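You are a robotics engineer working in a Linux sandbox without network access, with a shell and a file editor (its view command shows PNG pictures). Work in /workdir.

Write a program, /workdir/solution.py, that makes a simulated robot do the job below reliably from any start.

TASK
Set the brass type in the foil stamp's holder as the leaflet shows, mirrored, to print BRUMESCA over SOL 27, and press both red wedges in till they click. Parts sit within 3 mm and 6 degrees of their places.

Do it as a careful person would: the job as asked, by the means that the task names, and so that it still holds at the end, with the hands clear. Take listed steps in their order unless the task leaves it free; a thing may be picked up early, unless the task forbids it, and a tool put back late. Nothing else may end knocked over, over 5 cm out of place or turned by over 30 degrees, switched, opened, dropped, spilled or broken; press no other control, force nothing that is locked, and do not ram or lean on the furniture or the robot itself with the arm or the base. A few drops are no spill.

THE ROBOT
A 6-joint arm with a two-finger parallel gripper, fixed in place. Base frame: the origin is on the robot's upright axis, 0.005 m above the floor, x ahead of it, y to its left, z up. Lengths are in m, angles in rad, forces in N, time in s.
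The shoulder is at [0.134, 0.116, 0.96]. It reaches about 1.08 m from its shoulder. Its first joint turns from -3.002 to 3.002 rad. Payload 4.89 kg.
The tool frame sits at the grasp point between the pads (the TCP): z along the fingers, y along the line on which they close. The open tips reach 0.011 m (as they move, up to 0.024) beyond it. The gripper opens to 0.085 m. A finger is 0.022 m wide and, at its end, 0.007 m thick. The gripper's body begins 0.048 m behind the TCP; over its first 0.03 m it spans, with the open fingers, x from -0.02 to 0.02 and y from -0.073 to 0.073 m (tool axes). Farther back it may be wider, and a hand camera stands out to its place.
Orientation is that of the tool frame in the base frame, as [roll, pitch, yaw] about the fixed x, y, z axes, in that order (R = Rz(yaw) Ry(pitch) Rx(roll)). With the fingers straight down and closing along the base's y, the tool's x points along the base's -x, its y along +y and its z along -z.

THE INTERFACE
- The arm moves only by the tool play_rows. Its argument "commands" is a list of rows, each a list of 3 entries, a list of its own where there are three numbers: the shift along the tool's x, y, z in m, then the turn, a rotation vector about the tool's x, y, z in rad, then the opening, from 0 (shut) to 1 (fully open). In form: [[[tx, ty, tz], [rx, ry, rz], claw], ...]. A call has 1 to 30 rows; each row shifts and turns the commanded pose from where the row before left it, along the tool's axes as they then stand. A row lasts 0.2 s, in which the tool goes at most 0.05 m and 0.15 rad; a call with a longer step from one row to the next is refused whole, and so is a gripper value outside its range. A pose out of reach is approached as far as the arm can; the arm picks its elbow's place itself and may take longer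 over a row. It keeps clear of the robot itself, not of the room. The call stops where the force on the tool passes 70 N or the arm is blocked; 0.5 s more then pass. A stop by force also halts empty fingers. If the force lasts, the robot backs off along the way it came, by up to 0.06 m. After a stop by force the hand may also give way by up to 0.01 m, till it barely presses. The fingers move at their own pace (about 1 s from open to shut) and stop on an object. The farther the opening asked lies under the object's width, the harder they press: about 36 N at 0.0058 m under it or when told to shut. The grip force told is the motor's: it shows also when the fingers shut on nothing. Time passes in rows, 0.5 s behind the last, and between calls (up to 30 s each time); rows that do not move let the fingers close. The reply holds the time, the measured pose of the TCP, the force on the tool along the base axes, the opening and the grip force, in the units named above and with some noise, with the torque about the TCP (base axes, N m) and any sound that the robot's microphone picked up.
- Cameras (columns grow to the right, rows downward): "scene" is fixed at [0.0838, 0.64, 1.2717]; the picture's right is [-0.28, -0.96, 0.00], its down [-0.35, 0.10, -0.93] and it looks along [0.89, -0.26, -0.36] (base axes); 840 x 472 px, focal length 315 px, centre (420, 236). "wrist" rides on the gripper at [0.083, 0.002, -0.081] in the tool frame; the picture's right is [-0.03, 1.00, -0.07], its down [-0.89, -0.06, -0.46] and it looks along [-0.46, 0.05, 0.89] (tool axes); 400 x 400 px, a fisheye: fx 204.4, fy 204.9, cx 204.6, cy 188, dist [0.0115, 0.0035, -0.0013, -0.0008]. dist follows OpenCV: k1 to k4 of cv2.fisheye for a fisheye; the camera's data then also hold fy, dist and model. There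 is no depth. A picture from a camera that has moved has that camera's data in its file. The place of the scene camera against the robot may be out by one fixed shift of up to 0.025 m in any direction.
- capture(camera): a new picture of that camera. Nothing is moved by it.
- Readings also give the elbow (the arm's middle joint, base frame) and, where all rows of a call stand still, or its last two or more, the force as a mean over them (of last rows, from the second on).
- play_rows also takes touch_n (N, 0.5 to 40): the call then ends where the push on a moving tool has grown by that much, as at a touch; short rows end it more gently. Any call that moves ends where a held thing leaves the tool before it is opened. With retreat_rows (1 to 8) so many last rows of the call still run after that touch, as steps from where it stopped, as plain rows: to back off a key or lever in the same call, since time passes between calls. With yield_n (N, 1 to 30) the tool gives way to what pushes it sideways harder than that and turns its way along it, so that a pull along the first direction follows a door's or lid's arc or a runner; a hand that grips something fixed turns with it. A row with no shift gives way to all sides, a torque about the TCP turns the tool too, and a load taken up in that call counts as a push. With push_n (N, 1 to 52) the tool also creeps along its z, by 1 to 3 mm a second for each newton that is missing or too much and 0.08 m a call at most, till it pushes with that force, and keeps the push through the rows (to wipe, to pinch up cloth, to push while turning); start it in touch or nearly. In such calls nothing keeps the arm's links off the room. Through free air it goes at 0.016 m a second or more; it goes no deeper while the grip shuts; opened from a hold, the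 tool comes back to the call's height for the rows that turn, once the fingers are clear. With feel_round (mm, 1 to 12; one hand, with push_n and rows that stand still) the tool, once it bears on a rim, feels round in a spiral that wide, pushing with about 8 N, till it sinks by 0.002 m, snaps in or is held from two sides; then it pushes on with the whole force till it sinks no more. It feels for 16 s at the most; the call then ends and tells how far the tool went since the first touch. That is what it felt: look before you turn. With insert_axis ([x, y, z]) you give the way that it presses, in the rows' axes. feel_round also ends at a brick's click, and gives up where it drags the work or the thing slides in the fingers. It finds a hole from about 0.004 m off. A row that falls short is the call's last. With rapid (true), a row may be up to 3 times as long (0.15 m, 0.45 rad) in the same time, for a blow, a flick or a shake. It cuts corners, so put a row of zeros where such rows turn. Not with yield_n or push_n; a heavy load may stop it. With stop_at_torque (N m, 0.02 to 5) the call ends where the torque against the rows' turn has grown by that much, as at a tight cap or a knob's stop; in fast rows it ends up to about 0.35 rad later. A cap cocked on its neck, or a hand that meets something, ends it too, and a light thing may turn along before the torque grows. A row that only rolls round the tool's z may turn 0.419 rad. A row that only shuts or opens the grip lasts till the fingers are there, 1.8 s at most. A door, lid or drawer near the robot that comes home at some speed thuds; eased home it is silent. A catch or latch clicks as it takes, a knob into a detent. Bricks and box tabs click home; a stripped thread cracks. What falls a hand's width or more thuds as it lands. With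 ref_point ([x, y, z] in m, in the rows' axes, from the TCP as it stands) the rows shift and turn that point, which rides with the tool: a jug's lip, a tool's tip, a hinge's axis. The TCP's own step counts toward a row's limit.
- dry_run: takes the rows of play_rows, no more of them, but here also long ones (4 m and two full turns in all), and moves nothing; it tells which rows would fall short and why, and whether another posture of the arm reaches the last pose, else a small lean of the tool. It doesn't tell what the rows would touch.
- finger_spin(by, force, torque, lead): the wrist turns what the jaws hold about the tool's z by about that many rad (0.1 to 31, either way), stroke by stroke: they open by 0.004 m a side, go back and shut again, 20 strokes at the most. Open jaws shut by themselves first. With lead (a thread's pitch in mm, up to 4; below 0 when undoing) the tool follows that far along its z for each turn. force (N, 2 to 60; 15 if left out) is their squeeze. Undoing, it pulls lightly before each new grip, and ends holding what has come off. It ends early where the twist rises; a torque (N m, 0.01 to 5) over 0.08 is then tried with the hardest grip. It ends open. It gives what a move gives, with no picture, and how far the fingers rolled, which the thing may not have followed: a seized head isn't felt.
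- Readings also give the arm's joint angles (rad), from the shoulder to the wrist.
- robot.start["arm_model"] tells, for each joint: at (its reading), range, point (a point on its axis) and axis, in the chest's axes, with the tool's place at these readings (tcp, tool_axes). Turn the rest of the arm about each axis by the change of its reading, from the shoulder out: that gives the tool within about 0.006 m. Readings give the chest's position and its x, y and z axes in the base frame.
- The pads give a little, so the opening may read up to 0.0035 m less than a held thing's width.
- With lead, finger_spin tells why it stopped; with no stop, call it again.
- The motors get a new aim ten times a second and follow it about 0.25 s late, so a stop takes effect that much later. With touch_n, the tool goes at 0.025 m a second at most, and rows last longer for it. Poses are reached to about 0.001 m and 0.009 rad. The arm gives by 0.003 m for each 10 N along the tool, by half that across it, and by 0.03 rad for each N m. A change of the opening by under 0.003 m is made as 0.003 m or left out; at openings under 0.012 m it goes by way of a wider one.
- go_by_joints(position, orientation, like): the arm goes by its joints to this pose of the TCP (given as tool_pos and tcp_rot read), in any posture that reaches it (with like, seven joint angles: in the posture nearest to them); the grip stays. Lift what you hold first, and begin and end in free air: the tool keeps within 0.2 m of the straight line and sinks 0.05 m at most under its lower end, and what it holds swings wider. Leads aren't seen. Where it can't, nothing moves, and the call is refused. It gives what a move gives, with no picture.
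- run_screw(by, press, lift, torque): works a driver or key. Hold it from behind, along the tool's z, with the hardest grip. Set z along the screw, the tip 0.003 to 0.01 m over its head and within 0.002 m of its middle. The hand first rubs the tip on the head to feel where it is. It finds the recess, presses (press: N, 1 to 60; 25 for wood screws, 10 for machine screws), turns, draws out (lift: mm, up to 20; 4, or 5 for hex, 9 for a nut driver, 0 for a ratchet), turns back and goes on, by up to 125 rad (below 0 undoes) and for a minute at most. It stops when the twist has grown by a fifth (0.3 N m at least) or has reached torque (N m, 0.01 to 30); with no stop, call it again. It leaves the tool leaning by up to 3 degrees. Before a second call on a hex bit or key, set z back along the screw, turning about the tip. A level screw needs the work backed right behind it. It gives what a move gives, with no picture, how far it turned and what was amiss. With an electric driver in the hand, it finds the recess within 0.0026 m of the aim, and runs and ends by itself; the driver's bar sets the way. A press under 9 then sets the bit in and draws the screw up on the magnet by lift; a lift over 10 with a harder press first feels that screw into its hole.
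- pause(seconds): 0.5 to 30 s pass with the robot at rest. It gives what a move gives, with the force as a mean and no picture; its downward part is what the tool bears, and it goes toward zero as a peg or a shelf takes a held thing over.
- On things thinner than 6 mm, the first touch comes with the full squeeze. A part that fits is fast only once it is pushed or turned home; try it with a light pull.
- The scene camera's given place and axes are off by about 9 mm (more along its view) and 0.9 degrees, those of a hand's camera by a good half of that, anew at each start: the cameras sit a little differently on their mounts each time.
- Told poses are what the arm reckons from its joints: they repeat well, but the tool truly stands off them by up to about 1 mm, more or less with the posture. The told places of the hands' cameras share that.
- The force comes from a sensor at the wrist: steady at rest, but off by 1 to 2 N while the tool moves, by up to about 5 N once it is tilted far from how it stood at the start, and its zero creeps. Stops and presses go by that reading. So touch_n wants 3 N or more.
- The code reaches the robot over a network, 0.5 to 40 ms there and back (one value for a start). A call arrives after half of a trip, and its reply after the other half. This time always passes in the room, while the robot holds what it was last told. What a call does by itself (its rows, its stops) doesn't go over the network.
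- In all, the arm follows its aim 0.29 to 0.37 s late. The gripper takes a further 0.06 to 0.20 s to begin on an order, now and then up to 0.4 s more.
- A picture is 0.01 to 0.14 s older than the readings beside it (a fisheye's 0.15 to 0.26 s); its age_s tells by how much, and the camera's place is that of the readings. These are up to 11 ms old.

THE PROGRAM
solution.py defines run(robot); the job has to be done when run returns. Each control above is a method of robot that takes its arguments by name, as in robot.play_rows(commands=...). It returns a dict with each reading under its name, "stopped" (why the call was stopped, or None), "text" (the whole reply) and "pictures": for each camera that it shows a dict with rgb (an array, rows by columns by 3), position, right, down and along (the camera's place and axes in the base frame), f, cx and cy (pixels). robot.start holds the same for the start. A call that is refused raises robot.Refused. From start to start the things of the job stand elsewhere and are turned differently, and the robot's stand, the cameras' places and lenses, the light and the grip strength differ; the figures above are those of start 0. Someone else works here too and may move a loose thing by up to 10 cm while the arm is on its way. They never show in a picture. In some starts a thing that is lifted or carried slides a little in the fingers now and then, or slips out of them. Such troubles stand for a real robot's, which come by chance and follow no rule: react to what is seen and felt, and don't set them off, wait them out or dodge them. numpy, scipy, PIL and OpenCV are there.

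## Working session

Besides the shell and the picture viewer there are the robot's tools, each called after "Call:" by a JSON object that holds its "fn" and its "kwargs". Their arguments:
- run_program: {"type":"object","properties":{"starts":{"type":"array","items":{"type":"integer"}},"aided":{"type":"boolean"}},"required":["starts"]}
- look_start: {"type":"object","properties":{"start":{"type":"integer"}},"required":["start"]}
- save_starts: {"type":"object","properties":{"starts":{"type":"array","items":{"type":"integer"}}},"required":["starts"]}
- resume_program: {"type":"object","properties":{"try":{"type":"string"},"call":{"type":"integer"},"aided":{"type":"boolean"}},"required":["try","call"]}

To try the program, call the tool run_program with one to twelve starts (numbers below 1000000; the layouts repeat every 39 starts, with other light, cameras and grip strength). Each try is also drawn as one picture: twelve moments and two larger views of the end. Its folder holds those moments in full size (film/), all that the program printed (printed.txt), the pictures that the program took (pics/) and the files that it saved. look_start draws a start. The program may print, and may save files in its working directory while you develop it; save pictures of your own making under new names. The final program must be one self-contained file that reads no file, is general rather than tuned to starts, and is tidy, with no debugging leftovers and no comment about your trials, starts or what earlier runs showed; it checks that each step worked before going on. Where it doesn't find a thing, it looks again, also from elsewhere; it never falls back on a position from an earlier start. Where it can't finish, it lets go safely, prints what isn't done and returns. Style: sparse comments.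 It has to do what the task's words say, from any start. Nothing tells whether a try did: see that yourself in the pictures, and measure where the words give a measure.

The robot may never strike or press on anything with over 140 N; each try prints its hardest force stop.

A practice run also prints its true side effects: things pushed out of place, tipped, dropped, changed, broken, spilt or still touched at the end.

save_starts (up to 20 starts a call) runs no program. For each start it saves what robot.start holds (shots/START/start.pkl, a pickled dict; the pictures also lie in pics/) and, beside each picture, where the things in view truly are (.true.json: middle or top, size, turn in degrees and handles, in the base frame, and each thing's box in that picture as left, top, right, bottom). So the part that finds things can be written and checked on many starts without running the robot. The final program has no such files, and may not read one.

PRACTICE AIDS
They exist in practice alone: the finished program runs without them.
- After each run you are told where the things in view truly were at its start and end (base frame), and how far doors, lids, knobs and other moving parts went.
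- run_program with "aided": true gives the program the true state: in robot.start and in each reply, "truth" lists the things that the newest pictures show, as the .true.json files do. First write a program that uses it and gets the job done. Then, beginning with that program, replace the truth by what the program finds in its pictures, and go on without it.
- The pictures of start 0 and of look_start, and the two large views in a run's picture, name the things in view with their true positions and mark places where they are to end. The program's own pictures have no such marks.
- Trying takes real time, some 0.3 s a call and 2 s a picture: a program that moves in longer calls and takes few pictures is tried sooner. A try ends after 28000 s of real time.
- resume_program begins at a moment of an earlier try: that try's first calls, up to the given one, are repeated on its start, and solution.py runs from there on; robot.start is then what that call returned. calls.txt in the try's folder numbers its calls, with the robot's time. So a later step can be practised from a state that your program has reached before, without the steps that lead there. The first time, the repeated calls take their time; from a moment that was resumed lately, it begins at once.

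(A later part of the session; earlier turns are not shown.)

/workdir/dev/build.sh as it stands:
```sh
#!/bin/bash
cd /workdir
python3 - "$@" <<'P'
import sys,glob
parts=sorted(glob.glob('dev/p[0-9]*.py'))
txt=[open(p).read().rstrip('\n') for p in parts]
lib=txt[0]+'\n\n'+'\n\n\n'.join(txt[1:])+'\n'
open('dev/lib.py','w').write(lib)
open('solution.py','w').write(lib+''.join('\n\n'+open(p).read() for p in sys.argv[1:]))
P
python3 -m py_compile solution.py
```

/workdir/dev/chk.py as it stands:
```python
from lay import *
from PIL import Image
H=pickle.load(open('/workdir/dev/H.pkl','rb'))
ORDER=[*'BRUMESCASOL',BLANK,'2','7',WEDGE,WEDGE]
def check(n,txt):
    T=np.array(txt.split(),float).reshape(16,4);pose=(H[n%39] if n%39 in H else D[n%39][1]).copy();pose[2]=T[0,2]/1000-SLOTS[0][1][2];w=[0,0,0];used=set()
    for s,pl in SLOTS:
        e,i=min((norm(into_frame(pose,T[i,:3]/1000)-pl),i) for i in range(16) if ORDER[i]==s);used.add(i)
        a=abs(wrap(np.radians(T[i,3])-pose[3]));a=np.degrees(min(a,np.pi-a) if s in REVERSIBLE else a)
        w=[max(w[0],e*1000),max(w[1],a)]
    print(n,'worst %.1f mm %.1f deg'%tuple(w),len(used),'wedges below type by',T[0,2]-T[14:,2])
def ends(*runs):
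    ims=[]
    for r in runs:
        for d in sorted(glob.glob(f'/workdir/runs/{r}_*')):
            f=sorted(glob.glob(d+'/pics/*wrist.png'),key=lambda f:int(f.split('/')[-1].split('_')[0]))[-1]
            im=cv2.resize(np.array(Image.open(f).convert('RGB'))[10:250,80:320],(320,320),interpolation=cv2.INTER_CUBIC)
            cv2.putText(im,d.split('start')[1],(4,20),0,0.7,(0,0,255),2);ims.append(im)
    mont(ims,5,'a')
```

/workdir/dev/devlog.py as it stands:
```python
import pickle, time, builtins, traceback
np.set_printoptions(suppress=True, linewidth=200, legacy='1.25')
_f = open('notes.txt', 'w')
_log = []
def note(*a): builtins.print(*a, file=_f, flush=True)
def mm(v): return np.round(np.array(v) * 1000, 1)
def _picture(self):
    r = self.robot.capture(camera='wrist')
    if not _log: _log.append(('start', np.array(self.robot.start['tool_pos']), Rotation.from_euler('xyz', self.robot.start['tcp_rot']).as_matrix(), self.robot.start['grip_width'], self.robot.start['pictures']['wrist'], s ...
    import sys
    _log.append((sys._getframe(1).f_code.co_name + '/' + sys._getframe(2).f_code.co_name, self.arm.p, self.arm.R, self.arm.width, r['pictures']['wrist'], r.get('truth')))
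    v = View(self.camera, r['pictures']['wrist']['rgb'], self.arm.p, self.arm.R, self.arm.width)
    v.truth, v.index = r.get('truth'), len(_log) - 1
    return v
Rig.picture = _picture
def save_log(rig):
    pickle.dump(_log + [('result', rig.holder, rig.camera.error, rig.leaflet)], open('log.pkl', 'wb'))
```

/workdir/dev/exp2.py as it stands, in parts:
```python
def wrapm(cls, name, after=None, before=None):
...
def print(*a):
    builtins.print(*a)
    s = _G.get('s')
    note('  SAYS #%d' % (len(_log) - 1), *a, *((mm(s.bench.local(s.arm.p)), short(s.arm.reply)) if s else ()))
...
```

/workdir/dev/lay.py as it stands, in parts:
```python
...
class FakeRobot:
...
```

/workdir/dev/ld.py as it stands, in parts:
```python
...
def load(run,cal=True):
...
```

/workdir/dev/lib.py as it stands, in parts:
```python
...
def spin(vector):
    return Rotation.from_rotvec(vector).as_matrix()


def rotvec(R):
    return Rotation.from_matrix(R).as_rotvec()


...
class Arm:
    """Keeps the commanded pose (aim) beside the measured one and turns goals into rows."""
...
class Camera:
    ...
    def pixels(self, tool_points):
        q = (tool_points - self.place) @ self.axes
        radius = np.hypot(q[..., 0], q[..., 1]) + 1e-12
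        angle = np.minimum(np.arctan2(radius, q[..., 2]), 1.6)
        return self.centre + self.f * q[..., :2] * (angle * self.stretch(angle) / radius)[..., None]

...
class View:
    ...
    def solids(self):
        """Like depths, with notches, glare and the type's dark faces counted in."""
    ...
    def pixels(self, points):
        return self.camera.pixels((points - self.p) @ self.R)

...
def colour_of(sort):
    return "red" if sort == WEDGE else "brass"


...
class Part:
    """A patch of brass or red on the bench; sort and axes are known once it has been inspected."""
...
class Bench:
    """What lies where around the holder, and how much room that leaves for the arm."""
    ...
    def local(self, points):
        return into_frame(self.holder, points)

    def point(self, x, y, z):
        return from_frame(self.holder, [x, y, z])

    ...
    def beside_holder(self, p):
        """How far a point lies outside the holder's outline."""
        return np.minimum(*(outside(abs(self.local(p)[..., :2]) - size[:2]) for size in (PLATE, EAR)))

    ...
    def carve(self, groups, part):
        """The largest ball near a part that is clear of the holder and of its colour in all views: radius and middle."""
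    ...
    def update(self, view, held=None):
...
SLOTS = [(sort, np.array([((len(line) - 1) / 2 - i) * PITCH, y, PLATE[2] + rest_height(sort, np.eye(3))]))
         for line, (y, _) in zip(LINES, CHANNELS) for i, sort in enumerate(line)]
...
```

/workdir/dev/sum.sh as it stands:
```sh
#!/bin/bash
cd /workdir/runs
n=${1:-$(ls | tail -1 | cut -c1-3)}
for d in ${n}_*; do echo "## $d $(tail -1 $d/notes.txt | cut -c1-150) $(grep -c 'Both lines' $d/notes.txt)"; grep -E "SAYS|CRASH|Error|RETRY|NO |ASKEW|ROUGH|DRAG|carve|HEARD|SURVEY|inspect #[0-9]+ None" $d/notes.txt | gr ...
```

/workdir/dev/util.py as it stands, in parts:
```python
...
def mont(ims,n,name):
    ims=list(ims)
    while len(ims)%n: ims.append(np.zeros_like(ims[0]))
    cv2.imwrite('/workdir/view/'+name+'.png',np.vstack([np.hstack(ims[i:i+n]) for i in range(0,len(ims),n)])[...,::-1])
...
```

View /workdir/view/a.png

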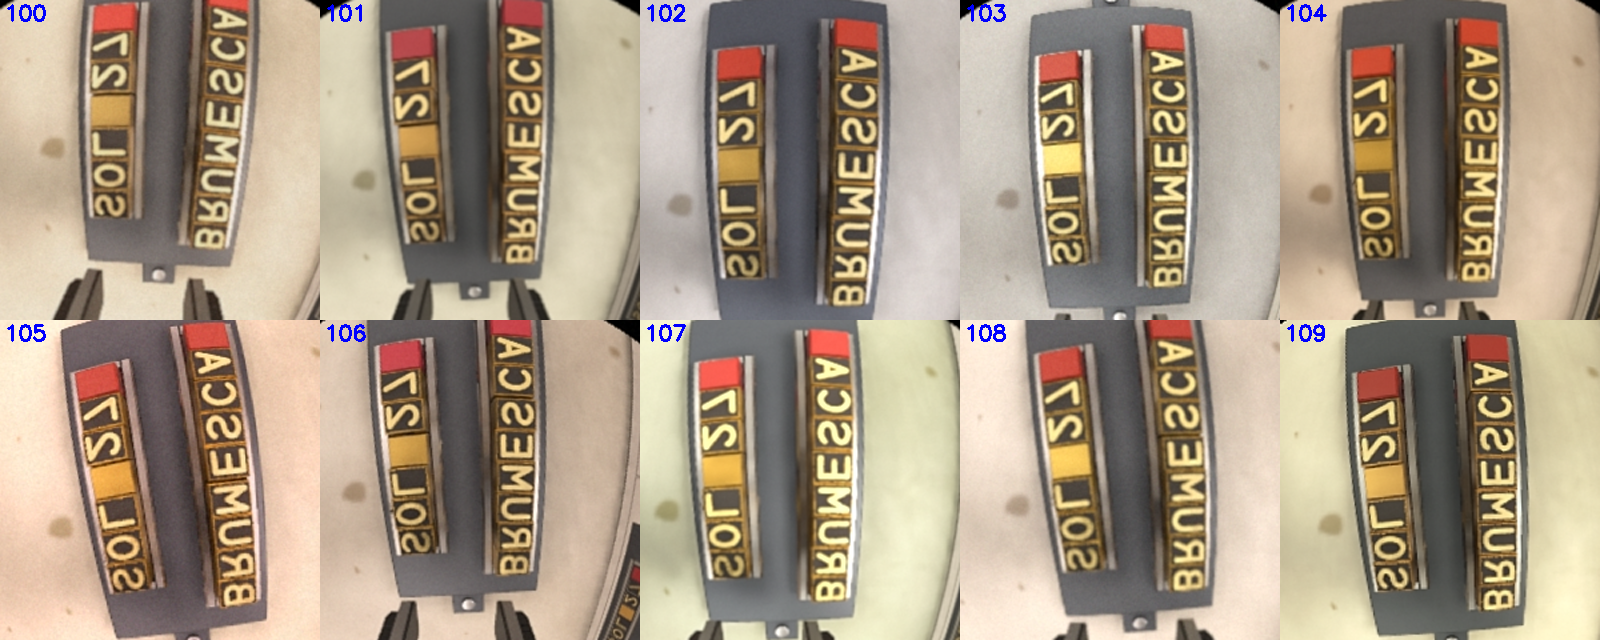

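Call:
{"fn": "run_program", "kwargs": {"starts": [127,126,125,128,129]}}

```text
start 127: the program ran to its end; ended at 1284 s after 725 calls; force stops 0; side effects: none; picture: runs/036_start127/film.png
truly, at the start (base frame, m): letter b slug middle [0.099, 0.641, 0.753], turned -85.0 degrees; letter r slug middle [0.181, 0.669, 0.753], turned -57.0 degrees; letter u slug middle [0.498, 0.714, 0.753], turned -98.0 degrees; letter m slug middle [0.287, 0.636, 0.753], turned -14.0 degrees; letter e slug middle [0.08, 0.787, 0.753], turned 144.0 degrees; letter s slug middle [0.16, 0.804, 0.753], turned 19.0 degrees; letter c slug middle [0.272, 0.833, 0.753], turned 34.0 degrees; letter a slug middle [0.406, 0.836, 0.753], turned -54.0 degrees; letter s slug middle [0.307, 0.847, 0.753], turned -28.0 degrees; letter o slug middle [0.424, 0.741, 0.753], turned 175.0 degrees; letter l slug middle [0.393, 0.688, 0.753], turned 157.0 degrees; blank slug middle [-0.03, 0.713, 0.75], turned -93.0 degrees; figure two slug middle [0.546, 0.819, 0.753], turned 78.0 degrees; figure seven slug middle [0.322, 0.693, 0.753], turned -148.0 degrees; locking wedge middle [0.374, 0.596, 0.749], turned 13.0 degrees; locking wedge middle [0.084, 0.738, 0.749], turned 126.0 degrees
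truly, at the end (base frame, m): letter b slug middle [0.331, 0.792, 0.765], turned 9.0 degrees; letter r slug middle [0.315, 0.79, 0.765], turned 10.0 degrees; letter u slug middle [0.299, 0.787, 0.765], turned 10.0 degrees; letter m slug middle [0.283, 0.784, 0.765], turned 10.0 degrees; letter e slug middle [0.267, 0.782, 0.765], turned 10.0 degrees; letter s slug middle [0.251, 0.779, 0.765], turned -170.0 degrees; letter c slug middle [0.235, 0.777, 0.765], turned 10.0 degrees; letter a slug middle [0.219, 0.774, 0.765], turned 10.0 degrees; letter s slug middle [0.324, 0.736, 0.765], turned 10.0 degrees; letter o slug middle [0.308, 0.734, 0.765], turned 10.0 degrees; letter l slug middle [0.292, 0.731, 0.765], turned 10.0 degrees; blank slug middle [0.276, 0.728, 0.762], turned -169.0 degrees; figure two slug middle [0.26, 0.726, 0.765], turned 11.0 degrees; figure seven slug middle [0.244, 0.723, 0.765], turned 11.0 degrees; locking wedge middle [0.203, 0.771, 0.764], turned 10.0 degrees; locking wedge middle [0.227, 0.72, 0.764], turned 10.0 degrees
O: it has slipped out of the fingers
O: the fingers did not close on it squarely
O: the fingers did not close on it squarely
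O: the fingers did not close on it squarely
O: the fingers did not close on it squarely
2: it has slipped out of the fingers
2: it does not sit in its place
2: it has slipped out of the fingers
2: it did not lift
Both lines are set and locked.

start 126: the program ran to its end; ended at 830 s after 426 calls; force stops 0; side effects: none; picture: runs/036_start126/film.png
truly, at the start (base frame, m): letter b slug middle [0.58, 0.474, 0.76], turned 4.0 degrees; letter r slug middle [0.111, 0.575, 0.76], turned 24.0 degrees; letter u slug middle [0.479, 0.485, 0.76], turned 114.0 degrees; letter m slug middle [0.17, 0.732, 0.76], turned -8.0 degrees; letter e slug middle [0.614, 0.441, 0.76], turned 166.0 degrees; letter s slug middle [0.518, 0.386, 0.76], turned 91.0 degrees; letter c slug middle [0.273, 0.614, 0.76], turned 69.0 degrees; letter a slug middle [0.514, 0.444, 0.76], turned 104.0 degrees; letter s slug middle [0.796, 0.417, 0.76], turned 127.0 degrees; letter o slug middle [0.491, 0.662, 0.76], turned 83.0 degrees; letter l slug middle [0.443, 0.448, 0.76], turned -19.0 degrees; blank slug middle [0.368, 0.522, 0.757], turned -15.0 degrees; figure two slug middle [0.69, 0.404, 0.76], turned 105.0 degrees; figure seven slug middle [0.656, 0.436, 0.76], turned -97.0 degrees; locking wedge middle [0.359, 0.444, 0.756], turned 46.0 degrees; locking wedge middle [0.773, 0.74, 0.756], turned -120.0 degrees
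truly, at the end (base frame, m): letter b slug middle [0.567, 0.581, 0.772], turned -7.0 degrees; letter r slug middle [0.551, 0.584, 0.772], turned -7.0 degrees; letter u slug middle [0.536, 0.586, 0.772], turned -7.0 degrees; letter m slug middle [0.519, 0.588, 0.772], turned -7.0 degrees; letter e slug middle [0.503, 0.589, 0.772], turned -7.0 degrees; letter s slug middle [0.487, 0.591, 0.772], turned 173.0 degrees; letter c slug middle [0.47, 0.594, 0.772], turned -7.0 degrees; letter a slug middle [0.454, 0.596, 0.772], turned -7.0 degrees; letter s slug middle [0.545, 0.53, 0.772], turned -7.0 degrees; letter o slug middle [0.529, 0.532, 0.772], turned 173.0 degrees; letter l slug middle [0.512, 0.533, 0.772], turned -7.0 degrees; blank slug middle [0.496, 0.536, 0.769], turned -7.0 degrees; figure two slug middle [0.48, 0.537, 0.772], turned -7.0 degrees; figure seven slug middle [0.464, 0.539, 0.772], turned -7.0 degrees; locking wedge middle [0.438, 0.597, 0.771], turned -7.0 degrees; locking wedge middle [0.448, 0.541, 0.771], turned -7.0 degrees
wedge: the fingers did not close on it squarely
Both lines are set and locked.

start 125: the program ran to its end; ended at 891 s after 473 calls; force stops 0; side effects: none; picture: runs/036_start125/film.png
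truly, at the start (base frame, m): letter b slug middle [0.272, 0.652, 0.754], turned 150.0 degrees; letter r slug middle [0.506, 0.781, 0.754], turned -122.0 degrees; letter u slug middle [0.369, 0.619, 0.754], turned 122.0 degrees; letter m slug middle [0.367, 0.856, 0.754], turned -98.0 degrees; letter e slug middle [0.511, 0.704, 0.754], turned 37.0 degrees; letter s slug middle [0.235, 0.677, 0.754], turned 167.0 degrees; letter c slug middle [0.145, 0.641, 0.754], turned 78.0 degrees; letter a slug middle [-0.014, 0.842, 0.754], turned -90.0 degrees; letter s slug middle [0.039, 0.6, 0.754], turned 56.0 degrees; letter o slug middle [0.099, 0.799, 0.754], turned 139.0 degrees; letter l slug middle [0.159, 0.713, 0.754], turned -29.0 degrees; blank slug middle [0.374, 0.697, 0.751], turned -174.0 degrees; figure two slug middle [0.421, 0.845, 0.754], turned 137.0 degrees; figure seven slug middle [0.55, 0.671, 0.754], turned -43.0 degrees; locking wedge middle [0.199, 0.696, 0.75], turned -139.0 degrees; locking wedge middle [0.188, 0.833, 0.75], turned 165.0 degrees
truly, at the end (base frame, m): letter b slug middle [0.366, 0.806, 0.766], turned 3.0 degrees; letter r slug middle [0.35, 0.805, 0.766], turned 3.0 degrees; letter u slug middle [0.334, 0.804, 0.766], turned 3.0 degrees; letter m slug middle [0.318, 0.804, 0.766], turned 3.0 degrees; letter e slug middle [0.301, 0.803, 0.766], turned 3.0 degrees; letter s slug middle [0.285, 0.803, 0.766], turned 3.0 degrees; letter c slug middle [0.269, 0.802, 0.766], turned 3.0 degrees; letter a slug middle [0.252, 0.801, 0.766], turned 3.0 degrees; letter s slug middle [0.352, 0.752, 0.766], turned -177.0 degrees; letter o slug middle [0.336, 0.75, 0.766], turned -177.0 degrees; letter l slug middle [0.32, 0.75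, 0.766], turned 3.0 degrees; blank slug middle [0.304, 0.749, 0.763], turned 3.0 degrees; figure two slug middle [0.287, 0.748, 0.766], turned 3.0 degrees; figure seven slug middle [0.271, 0.747, 0.766], turned 3.0 degrees; locking wedge middle [0.255, 0.747, 0.765], turned 3.0 degrees; locking wedge middle [0.236, 0.8, 0.765], turned 3.0 degrees
R: it has slipped out of the fingers
R: it has slipped out of the fingers
Both lines are set and locked.

start 128: the program ran to its end; ended at 706 s after 383 calls; force stops 0; side effects: none; picture: runs/036_start128/film.png
truly, at the start (base frame, m): letter b slug middle [0.487, 0.656, 0.75], turned 108.0 degrees; letter r slug middle [0.141, 0.685, 0.75], turned 67.0 degrees; letter u slug middle [0.24, 0.552, 0.75], turned -178.0 degrees; letter m slug middle [0.446, 0.735, 0.75], turned -63.0 degrees; letter e slug middle [0.589, 0.603, 0.75], turned -135.0 degrees; letter s slug middle [0.335, 0.601, 0.75], turned -60.0 degrees; letter c slug middle [0.557, 0.561, 0.75], turned 137.0 degrees; letter a slug middle [0.038, 0.721, 0.75], turned 6.0 degrees; letter s slug middle [0.533, 0.638, 0.75], turned 46.0 degrees; letter o slug middle [0.202, 0.619, 0.75], turned 93.0 degrees; letter l slug middle [0.184, 0.494, 0.75], turned -146.0 degrees; blank slug middle [-0.067, 0.527, 0.748], turned 161.0 degrees; figure two slug middle [0.628, 0.745, 0.75], turned 18.0 degrees; figure seven slug middle [0.432, 0.608, 0.75], turned -171.0 degrees; locking wedge middle [-0.012, 0.524, 0.747], turned 135.0 degrees; locking wedge middle [0.114, 0.605, 0.747], turned -76.0 degrees
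truly, at the end (base frame, m): letter b slug middle [0.376, 0.706, 0.762], turned 4.0 degrees; letter r slug middle [0.36, 0.705, 0.762], turned 4.0 degrees; letter u slug middle [0.344, 0.703, 0.762], turned 4.0 degrees; letter m slug middle [0.328, 0.703, 0.762], turned 4.0 degrees; letter e slug middle [0.311, 0.701, 0.762], turned 3.0 degrees; letter s slug middle [0.295, 0.7, 0.762], turned -177.0 degrees; letter c slug middle [0.279, 0.699, 0.762], turned 4.0 degrees; letter a slug middle [0.262, 0.698, 0.762], turned 4.0 degrees; letter s slug middle [0.363, 0.651, 0.762], turned -176.0 degrees; letter o slug middle [0.347, 0.65, 0.762], turned -176.0 degrees; letter l slug middle [0.331, 0.649, 0.762], turned 3.0 degrees; blank slug middle [0.315, 0.648, 0.76], turned -177.0 degrees; figure two slug middle [0.298, 0.647, 0.762], turned 3.0 degrees; figure seven slug middle [0.282, 0.645, 0.762], turned 4.0 degrees; locking wedge middle [0.266, 0.644, 0.761], turned 3.0 degrees; locking wedge middle [0.246, 0.697, 0.761], turned 4.0 degrees
Both lines are set and locked.

start 129: the program ran to its end; ended at 1218 s after 674 calls; force stops 0; side effects: none; picture: runs/036_start129/film.png
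truly, at the start (base frame, m): letter b slug middle [0.482, 0.509, 0.755], turned -62.0 degrees; letter r slug middle [0.255, 0.654, 0.755], turned 92.0 degrees; letter u slug middle [0.356, 0.74, 0.755], turned 16.0 degrees; letter m slug middle [0.679, 0.545, 0.755], turned -172.0 degrees; letter e slug middle [0.525, 0.495, 0.755], turned -86.0 degrees; letter s slug middle [0.119, 0.542, 0.755], turned -5.0 degrees; letter c slug middle [0.275, 0.515, 0.755], turned -177.0 degrees; letter a slug middle [0.119, 0.582, 0.755], turned 165.0 degrees; letter s slug middle [0.623, 0.461, 0.755], turned 135.0 degrees; letter o slug middle [0.668, 0.498, 0.755], turned 111.0 degrees; letter l slug middle [0.405, 0.747, 0.755], turned -94.0 degrees; blank slug middle [0.365, 0.615, 0.752], turned 7.0 degrees; figure two slug middle [0.369, 0.568, 0.755], turned -80.0 degrees; figure seven slug middle [0.202, 0.511, 0.755], turned -119.0 degrees; locking wedge middle [0.595, 0.594, 0.751], turned 26.0 degrees; locking wedge middle [0.519, 0.569, 0.751], turned -70.0 degrees
truly, at the end (base frame, m): 
B: it has slipped out of the fingers
S: it has slipped out of the fingers
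S: it has slipped out of the fingers
S: it has slipped out of the fingers
A: it has slipped out of the fingers
S: it has slipped out of the fingers
S: the fingers did not close on it squarely
Both lines are set and locked.
```

View /workdir/runs/036_start129/film.png

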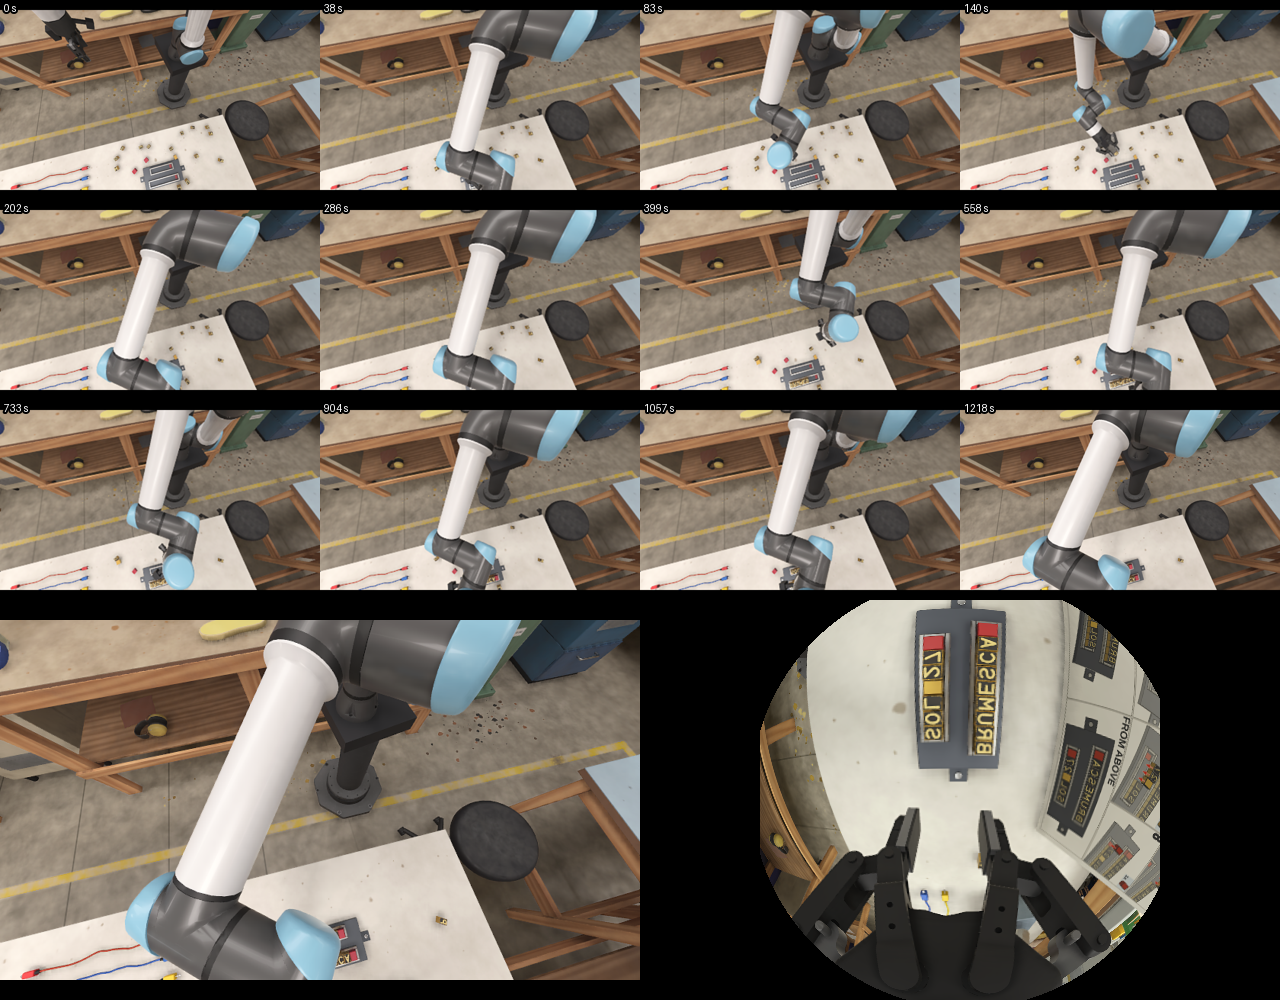

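```bash
cd /workdir/dev && ../py -c "
from chk import *
ends('036')"; ls ../runs/036_start129/pics | wc -l; ls ../runs/036_start129/pics | tail -3;  tail -5 ../runs/036_start129/calls.txt
```

```text
436
723_wrist.png
731_wrist.json
731_wrist.png
670 1212.3 s play_rows
671 1213.3 s play_rows
672 1215.6 s play_rows
673 1215.6 s capture
674 1218.2 s play_rows
```

View /workdir/view/a.png

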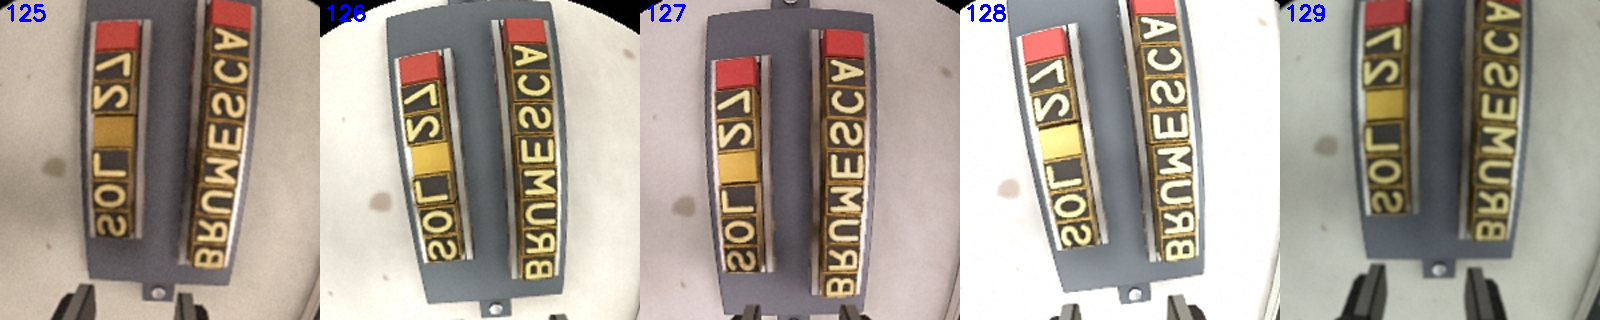

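```bash
cd /workdir && cat >> dev/exp2.py <<'E'
wrapm(Arm, 'grip', lambda self, r, o, rest=0: rest and o < 0.02 and (self.width < 0.015 or self.width > 0.021) and note('    GRIP ROUGH', mm(o), mm(self.width)))
E
dev/build.sh dev/devlog.py dev/exp2.py
```

```text
(no output)
```

Call:
{"fn": "run_program", "kwargs": {"starts": [127,129,126,104], "aided": true}}

```text
start 127: the program ran to its end; ended at 787 s after 427 calls; force stops 0; side effects: none; picture: runs/037_start127/film.png
truly, at the start (base frame, m): letter b slug middle [0.099, 0.641, 0.753], turned -85.0 degrees; letter r slug middle [0.181, 0.669, 0.753], turned -57.0 degrees; letter u slug middle [0.498, 0.714, 0.753], turned -98.0 degrees; letter m slug middle [0.287, 0.636, 0.753], turned -14.0 degrees; letter e slug middle [0.08, 0.787, 0.753], turned 144.0 degrees; letter s slug middle [0.16, 0.804, 0.753], turned 19.0 degrees; letter c slug middle [0.272, 0.833, 0.753], turned 34.0 degrees; letter a slug middle [0.406, 0.836, 0.753], turned -54.0 degrees; letter s slug middle [0.307, 0.847, 0.753], turned -28.0 degrees; letter o slug middle [0.424, 0.741, 0.753], turned 175.0 degrees; letter l slug middle [0.393, 0.688, 0.753], turned 157.0 degrees; blank slug middle [-0.03, 0.713, 0.75], turned -93.0 degrees; figure two slug middle [0.546, 0.819, 0.753], turned 78.0 degrees; figure seven slug middle [0.322, 0.693, 0.753], turned -148.0 degrees; locking wedge middle [0.374, 0.596, 0.749], turned 13.0 degrees; locking wedge middle [0.084, 0.738, 0.749], turned 126.0 degrees
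truly, at the end (base frame, m): letter b slug middle [0.331, 0.793, 0.765], turned 10.0 degrees; letter r slug middle [0.315, 0.79, 0.765], turned 10.0 degrees; letter u slug middle [0.299, 0.787, 0.765], turned 10.0 degrees; letter m slug middle [0.283, 0.784, 0.765], turned 10.0 degrees; letter e slug middle [0.267, 0.782, 0.765], turned 10.0 degrees; letter s slug middle [0.251, 0.779, 0.765], turned 10.0 degrees; letter c slug middle [0.235, 0.777, 0.765], turned 10.0 degrees; letter a slug middle [0.219, 0.774, 0.765], turned 10.0 degrees; letter s slug middle [0.324, 0.736, 0.765], turned 10.0 degrees; letter o slug middle [0.308, 0.734, 0.765], turned 10.0 degrees; letter l slug middle [0.292, 0.731, 0.765], turned 10.0 degrees; blank slug middle [0.276, 0.728, 0.762], turned 10.0 degrees; figure two slug middle [0.26, 0.726, 0.765], turned 10.0 degrees; figure seven slug middle [0.244, 0.723, 0.765], turned 10.0 degrees; locking wedge middle [0.203, 0.771, 0.764], turned 10.0 degrees; locking wedge middle [0.227, 0.72, 0.764], turned 10.0 degrees
M: it is no longer where it was seen
S: it did not lift
O: it did not lift
Both lines are set and locked.

start 129: the program ran to its end; ended at 710 s after 393 calls; force stops 0; side effects: none; picture: runs/037_start129/film.png
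truly, at the start (base frame, m): letter b slug middle [0.482, 0.509, 0.755], turned -62.0 degrees; letter r slug middle [0.255, 0.654, 0.755], turned 92.0 degrees; letter u slug middle [0.356, 0.74, 0.755], turned 16.0 degrees; letter m slug middle [0.679, 0.545, 0.755], turned -172.0 degrees; letter e slug middle [0.525, 0.495, 0.755], turned -86.0 degrees; letter s slug middle [0.119, 0.542, 0.755], turned -5.0 degrees; letter c slug middle [0.275, 0.515, 0.755], turned -177.0 degrees; letter a slug middle [0.119, 0.582, 0.755], turned 165.0 degrees; letter s slug middle [0.623, 0.461, 0.755], turned 135.0 degrees; letter o slug middle [0.668, 0.498, 0.755], turned 111.0 degrees; letter l slug middle [0.405, 0.747, 0.755], turned -94.0 degrees; blank slug middle [0.365, 0.615, 0.752], turned 7.0 degrees; figure two slug middle [0.369, 0.568, 0.755], turned -80.0 degrees; figure seven slug middle [0.202, 0.511, 0.755], turned -119.0 degrees; locking wedge middle [0.595, 0.594, 0.751], turned 26.0 degrees; locking wedge middle [0.519, 0.569, 0.751], turned -70.0 degrees
truly, at the end (base frame, m): letter b slug middle [0.528, 0.681, 0.767], turned -9.0 degrees; letter r slug middle [0.513, 0.682, 0.767], turned -9.0 degrees; letter u slug middle [0.497, 0.685, 0.767], turned -9.0 degrees; letter m slug middle [0.481, 0.688, 0.767], turned -9.0 degrees; letter e slug middle [0.465, 0.69, 0.767], turned -9.0 degrees; letter s slug middle [0.504, 0.63, 0.767], turned 171.0 degrees; letter c slug middle [0.433, 0.695, 0.767], turned -9.0 degrees; letter a slug middle [0.416, 0.697, 0.767], turned -9.0 degrees; letter s slug middle [0.449, 0.693, 0.767], turned -9.0 degrees; letter o slug middle [0.489, 0.632, 0.767], turned 171.0 degrees; letter l slug middle [0.473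, 0.634, 0.767], turned -9.0 degrees; blank slug middle [0.457, 0.636, 0.764], turned 171.0 degrees; figure two slug middle [0.441, 0.639, 0.767], turned -9.0 degrees; figure seven slug middle [0.424, 0.642, 0.767], turned -9.0 degrees; locking wedge middle [0.408, 0.644, 0.766], turned -9.0 degrees; locking wedge middle [0.4, 0.7, 0.766], turned -9.0 degrees
Both lines are set and locked.

start 126: the program ran to its end; ended at 789 s after 400 calls; force stops 0; side effects: none; picture: runs/037_start126/film.png
truly, at the start (base frame, m): letter b slug middle [0.58, 0.474, 0.76], turned 4.0 degrees; letter r slug middle [0.111, 0.575, 0.76], turned 24.0 degrees; letter u slug middle [0.479, 0.485, 0.76], turned 114.0 degrees; letter m slug middle [0.17, 0.732, 0.76], turned -8.0 degrees; letter e slug middle [0.614, 0.441, 0.76], turned 166.0 degrees; letter s slug middle [0.518, 0.386, 0.76], turned 91.0 degrees; letter c slug middle [0.273, 0.614, 0.76], turned 69.0 degrees; letter a slug middle [0.514, 0.444, 0.76], turned 104.0 degrees; letter s slug middle [0.796, 0.417, 0.76], turned 127.0 degrees; letter o slug middle [0.491, 0.662, 0.76], turned 83.0 degrees; letter l slug middle [0.443, 0.448, 0.76], turned -19.0 degrees; blank slug middle [0.368, 0.522, 0.757], turned -15.0 degrees; figure two slug middle [0.69, 0.404, 0.76], turned 105.0 degrees; figure seven slug middle [0.656, 0.436, 0.76], turned -97.0 degrees; locking wedge middle [0.359, 0.444, 0.756], turned 46.0 degrees; locking wedge middle [0.773, 0.74, 0.756], turned -120.0 degrees
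truly, at the end (base frame, m): letter b slug middle [0.567, 0.581, 0.772], turned -7.0 degrees; letter r slug middle [0.551, 0.583, 0.772], turned -7.0 degrees; letter u slug middle [0.535, 0.585, 0.772], turned -7.0 degrees; letter m slug middle [0.519, 0.587, 0.772], turned -7.0 degrees; letter e slug middle [0.503, 0.589, 0.772], turned -7.0 degrees; letter s slug middle [0.487, 0.591, 0.772], turned 173.0 degrees; letter c slug middle [0.47, 0.593, 0.772], turned -7.0 degrees; letter a slug middle [0.454, 0.595, 0.772], turned -7.0 degrees; letter s slug middle [0.545, 0.53, 0.772], turned -7.0 degrees; letter o slug middle [0.529, 0.532, 0.772], turned 173.0 degrees; letter l slug middle [0.513, 0.534, 0.772], turned -7.0 degrees; blank slug middle [0.497, 0.535, 0.769], turned -7.0 degrees; figure two slug middle [0.48, 0.538, 0.772], turned -7.0 degrees; figure seven slug middle [0.464, 0.539, 0.772], turned -7.0 degrees; locking wedge middle [0.438, 0.597, 0.771], turned 173.0 degrees; locking wedge middle [0.448, 0.541, 0.771], turned -6.0 degrees
Both lines are set and locked.

start 104: the program ran to its end; ended at 754 s after 397 calls; force stops 0; side effects: none; picture: runs/037_start104/film.png
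truly, at the start (base frame, m): letter b slug middle [0.71, 0.742, 0.761], turned 77.0 degrees; letter r slug middle [0.176, 0.566, 0.761], turned 170.0 degrees; letter u slug middle [0.669, 0.446, 0.761], turned -45.0 degrees; letter m slug middle [0.213, 0.626, 0.761], turned -93.0 degrees; letter e slug middle [0.414, 0.447, 0.761], turned 75.0 degrees; letter s slug middle [0.545, 0.439, 0.761], turned 174.0 degrees; letter c slug middle [0.55, 0.478, 0.761], turned 0.0 degrees; letter a slug middle [0.094, 0.467, 0.761], turned -27.0 degrees; letter s slug middle [0.147, 0.76, 0.761], turned -160.0 degrees; letter o slug middle [0.119, 0.694, 0.761], turned 86.0 degrees; letter l slug middle [0.324, 0.453, 0.761], turned -104.0 degrees; blank slug middle [0.487, 0.383, 0.758], turned 70.0 degrees; figure two slug middle [0.183, 0.505, 0.761], turned -113.0 degrees; figure seven slug middle [0.625, 0.471, 0.761], turned -176.0 degrees; locking wedge middle [0.211, 0.546, 0.757], turned -166.0 degrees; locking wedge middle [0.593, 0.53, 0.757], turned 159.0 degrees
truly, at the end (base frame, m): letter b slug middle [0.483, 0.583, 0.773], turned -6.0 degrees; letter r slug middle [0.467, 0.585, 0.773], turned -6.0 degrees; letter u slug middle [0.451, 0.586, 0.773], turned -6.0 degrees; letter m slug middle [0.435, 0.588, 0.773], turned -6.0 degrees; letter e slug middle [0.419, 0.589, 0.773], turned -6.0 degrees; letter s slug middle [0.402, 0.591, 0.773], turned 174.0 degrees; letter c slug middle [0.386, 0.592, 0.773], turned -6.0 degrees; letter a slug middle [0.37, 0.594, 0.773], turned -6.0 degrees; letter s slug middle [0.462, 0.531, 0.773], turned -6.0 degrees; letter o slug middle [0.446, 0.533, 0.773], turned 174.0 degrees; letter l slug middle [0.43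, 0.534, 0.773], turned -6.0 degrees; blank slug middle [0.414, 0.535, 0.77], turned 174.0 degrees; figure two slug middle [0.397, 0.538, 0.773], turned -6.0 degrees; figure seven slug middle [0.381, 0.539, 0.773], turned -6.0 degrees; locking wedge middle [0.365, 0.541, 0.772], turned -6.0 degrees; locking wedge middle [0.354, 0.596, 0.772], turned -6.0 degrees
Both lines are set and locked.
```

```bash
cd /workdir && dev/sum.sh 037 8 170; cd dev; cat >> chk.py <<'E'
import json
def pics(run):
    F=sorted(glob.glob(f'/workdir/runs/{run}/pics/*wrist.png'),key=lambda f:int(f.split('/')[-1].split('_')[0]))
    return [(int(f.split('/')[-1].split('_')[0]),np.array(Image.open(f).convert('RGB')),json.load(open(f[:-3]+'json'))) for f in F]
def sheet(P,n=8,s=200):
    ims=[]
    for i,(k,im,j) in P:
        im=cv2.resize(im[20:300,60:340],(s,s),interpolation=cv2.INTER_AREA if s<280 else cv2.INTER_CUBIC);cv2.putText(im,str(i),(2,16),0,0.6,(0,0,255),2);ims.append(im)
    mont(ims,n,'a')
E
../py - <<'E'
from chk import *
P=list(enumerate(pics('036_start127')));print(len(P))
sheet(P[72:120])
E
```

```text
## 037_start104 END 753.7 110 39 1
  SURVEY #81 (0.04, 0.19) 6
## 037_start126 END 788.7 109 42 1
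  DRAG [ 0.54  0.79  0.79 -0.6   0.56  2.23] [  7.1 -59.6   0. ] [258.6 150.1   8.2]
## 037_start127 END 786.9 117 43 1
  SAYS #30 M: it is no longer where it was seen [  -9.8 -116.7   86.2] 159.1 f[-0.5, 0.3, -0.1] w0.0314 
  SAYS #65 S: it did not lift [47.3 87.5 84.5] 410.1 f[-0.4, -0.3, -0.2] w0.0131 stopped in row 4: the held thing left the tool; the commanded pose is 
  SAYS #73 O: it did not lift [152.9 -40.6  84.6] 458.4 f[-0.3, 0.0, -0.7] w0.0128 stopped in row 4: the held thing left the tool; the commanded pose is 
## 037_start129 END 709.5 108 38 1
  sits #60 0 NO 
  sits #105 0 NO 
234
```

View /workdir/view/a.png

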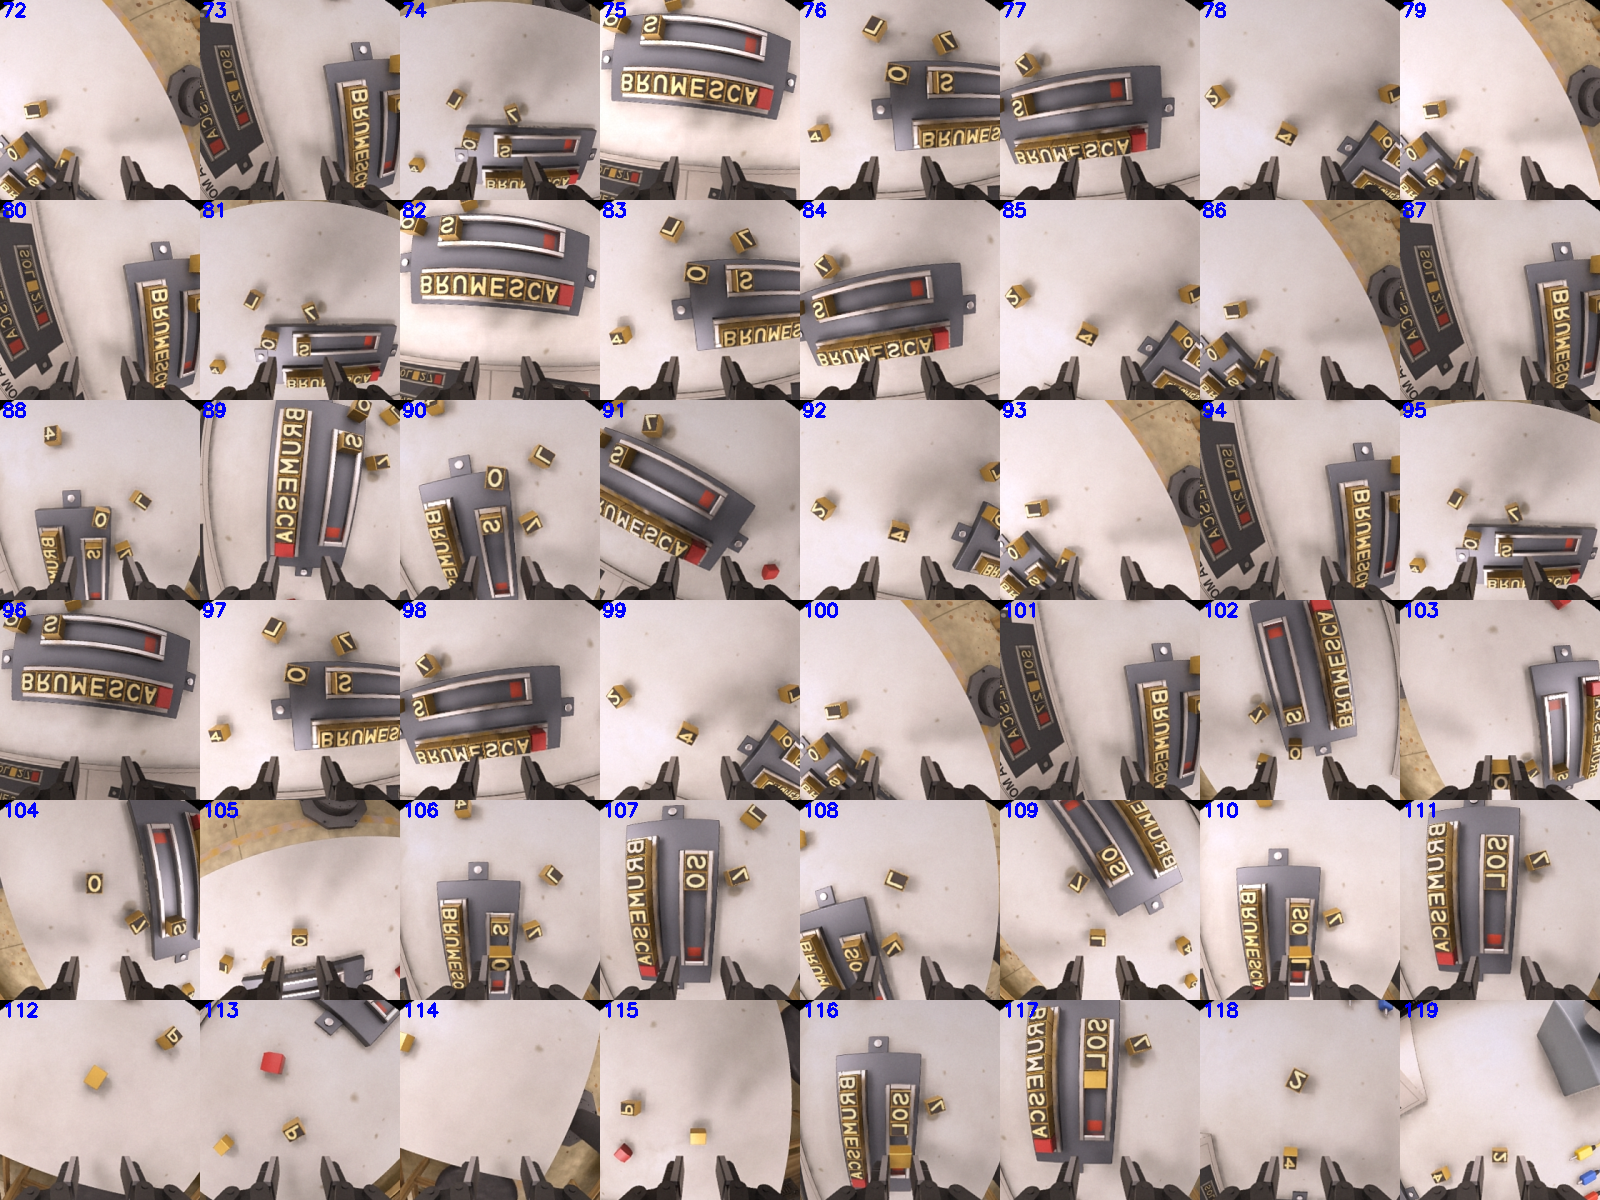

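```bash
cd /workdir/dev; cat >> chk.py <<'E'
def views_of(run,logrun):
    V,pose=load(logrun);cam=V[0].camera;out=[]
    for k,im,j in pics(run):
        axes=np.column_stack([j['right'],j['down'],j['along']]);R=spin(rotvec(axes@cam.told[1].T));p=np.array(j['position'])-R@cam.told[0]
        out.append(View(cam,im,p,R,0.04))
    L=pickle.load(open(f'/workdir/runs/{logrun}/log.pkl','rb'))
    return out,Bench(Arm(FakeRobot(0)),pose,L[-1][3])
E
../py - <<'E'
from chk import *
print(pics('036_start127')[5][2].keys())
V,b=views_of('036_start127','037_start127')
for s,pl in SLOTS[:10]:
    p=Part(colour_of(s),b.point(*pl),None);p.sort=s;p.R=b.axes;b.set.append(p)
for i in range(66,103): print(i,np.round(b.local(V[i].eye)*1000),np.round(b.local(V[i].p)*1000),end=' | ' if i%2 else '\n')
print()
for t in (69,76,83,90,97):
    b.loose=[];b.update(V[t]);c=[p for p in b.loose if b.beside_holder(p.p)<0.005]
    for p in c:
        r,q=b.carve([[V[t]],V[t+1:t+3],V[t+3:t+5]],p);print(t,np.round(b.local(p.p)*1000),round(r*1000,1),np.round(b.local(q)*1000))
ims=[]
for v in V[76:81]:
    o=b.point(0.088,-0.036,0.024)
    r,q=b.carve([[V[76]],V[77:79],V[79:81]],Part('brass',o,None))
    im=u8(v.rgb).copy();im=cv2.resize(im,None,fx=3,fy=3,interpolation=cv2.INTER_CUBIC)
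    cv2.drawContours(im,cv2.findContours(np.uint8(cv2.resize(v.solids['brass'],None,fx=3,fy=3)>0),1,1)[0],-1,(0,255,0))
    c=v.pixels(q)*3+1;cv2.circle(im,tuple(np.int32(c)),3,(0,0,255),-1)
    ims.append(cv2.getRectSubPix(im,(300,300),tuple(map(float,c))))
mont(ims,5,'a')
E
```

```text
dict_keys(['position', 'right', 'down', 'along', 'f', 'cx', 'cy', 'fy', 'dist', 'model', 'age_s'])
66 [ 79. -28. 169.] [154. -41.  85.]
67 [ 81. -36. 200.] [ 72.  39. 115.] | 68 [  4.  22. 154.] [-9. 96. 69.]
69 [ 93. -38. 153.] [95. 38. 68.] | 70 [-28. -38. 153.] [-22.  37.  69.]
71 [212. -37. 153.] [171.  26.  68.] | 72 [  93. -158.  153.] [  30. -116.   69.]
73 [ 91.  82. 153.] [17. 95. 69.] | 74 [  61. -110.  177.] [ 56. -34.  92.]
75 [  4.  21. 153.] [-8. 96. 68.] | 76 [ 94. -32. 152.] [96. 44. 67.]
77 [-28. -39. 152.] [-22.  37.  68.] | 78 [211. -38. 152.] [171.  26.  68.]
79 [  92. -158.  153.] [  29. -116.   68.] | 80 [ 91.  81. 153.] [16. 95. 68.]
81 [  57. -108.  177.] [ 55. -33.  92.] | 82 [  4.  21. 152.] [-6. 97. 68.]
83 [ 94. -32. 152.] [98. 44. 68.] | 84 [-27. -39. 152.] [-19.  37.  67.]
85 [213. -38. 152.] [171.  26.  67.] | 86 [  93. -158.  153.] [  29. -116.   68.]
87 [ 92.  82. 152.] [18. 96. 67.] | 88 [133. -32. 175.] [ 57. -34.  90.]
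89 [  5.  21. 155.] [-70.  12.  70.] | 90 [ 89. -36. 153.] [ 13. -31.  68.]
91 [-29. -37. 153.] [-69.  26.  68.] | 92 [212. -35. 153.] [185.  36.  68.]
93 [  93. -156.  152.] [  30. -114.   68.] | 94 [ 92.  85. 153.] [17. 97. 69.]
95 [  63. -108.  177.] [ 58. -33.  92.] | 96 [  5.  22. 154.] [-8. 96. 70.]
97 [ 93. -33. 154.] [95. 43. 70.] | 98 [-28. -39. 154.] [-22.  37.  70.]
99 [212. -38. 154.] [172.  26.  69.] | 100 [  93. -158.  154.] [  30. -116.   69.]
101 [ 91.  82. 154.] [17. 95. 69.] | 102 [ 13. -19. 172.] [ 87. -32.  86.]

69 [ 92. -38.  12.] 6.7 [ 56. -34.  48.]
76 [ 92. -38.  12.] 6.7 [ 55. -33.  45.]
83 [ 93. -38.  12.] 9.6 [ 87. -34.  23.]
90 [ 92. -35.  12.] 6.5 [ 57. -34.  47.]
97 [ 92. -38.  12.] 10.1 [ 90. -34.  24.]
```

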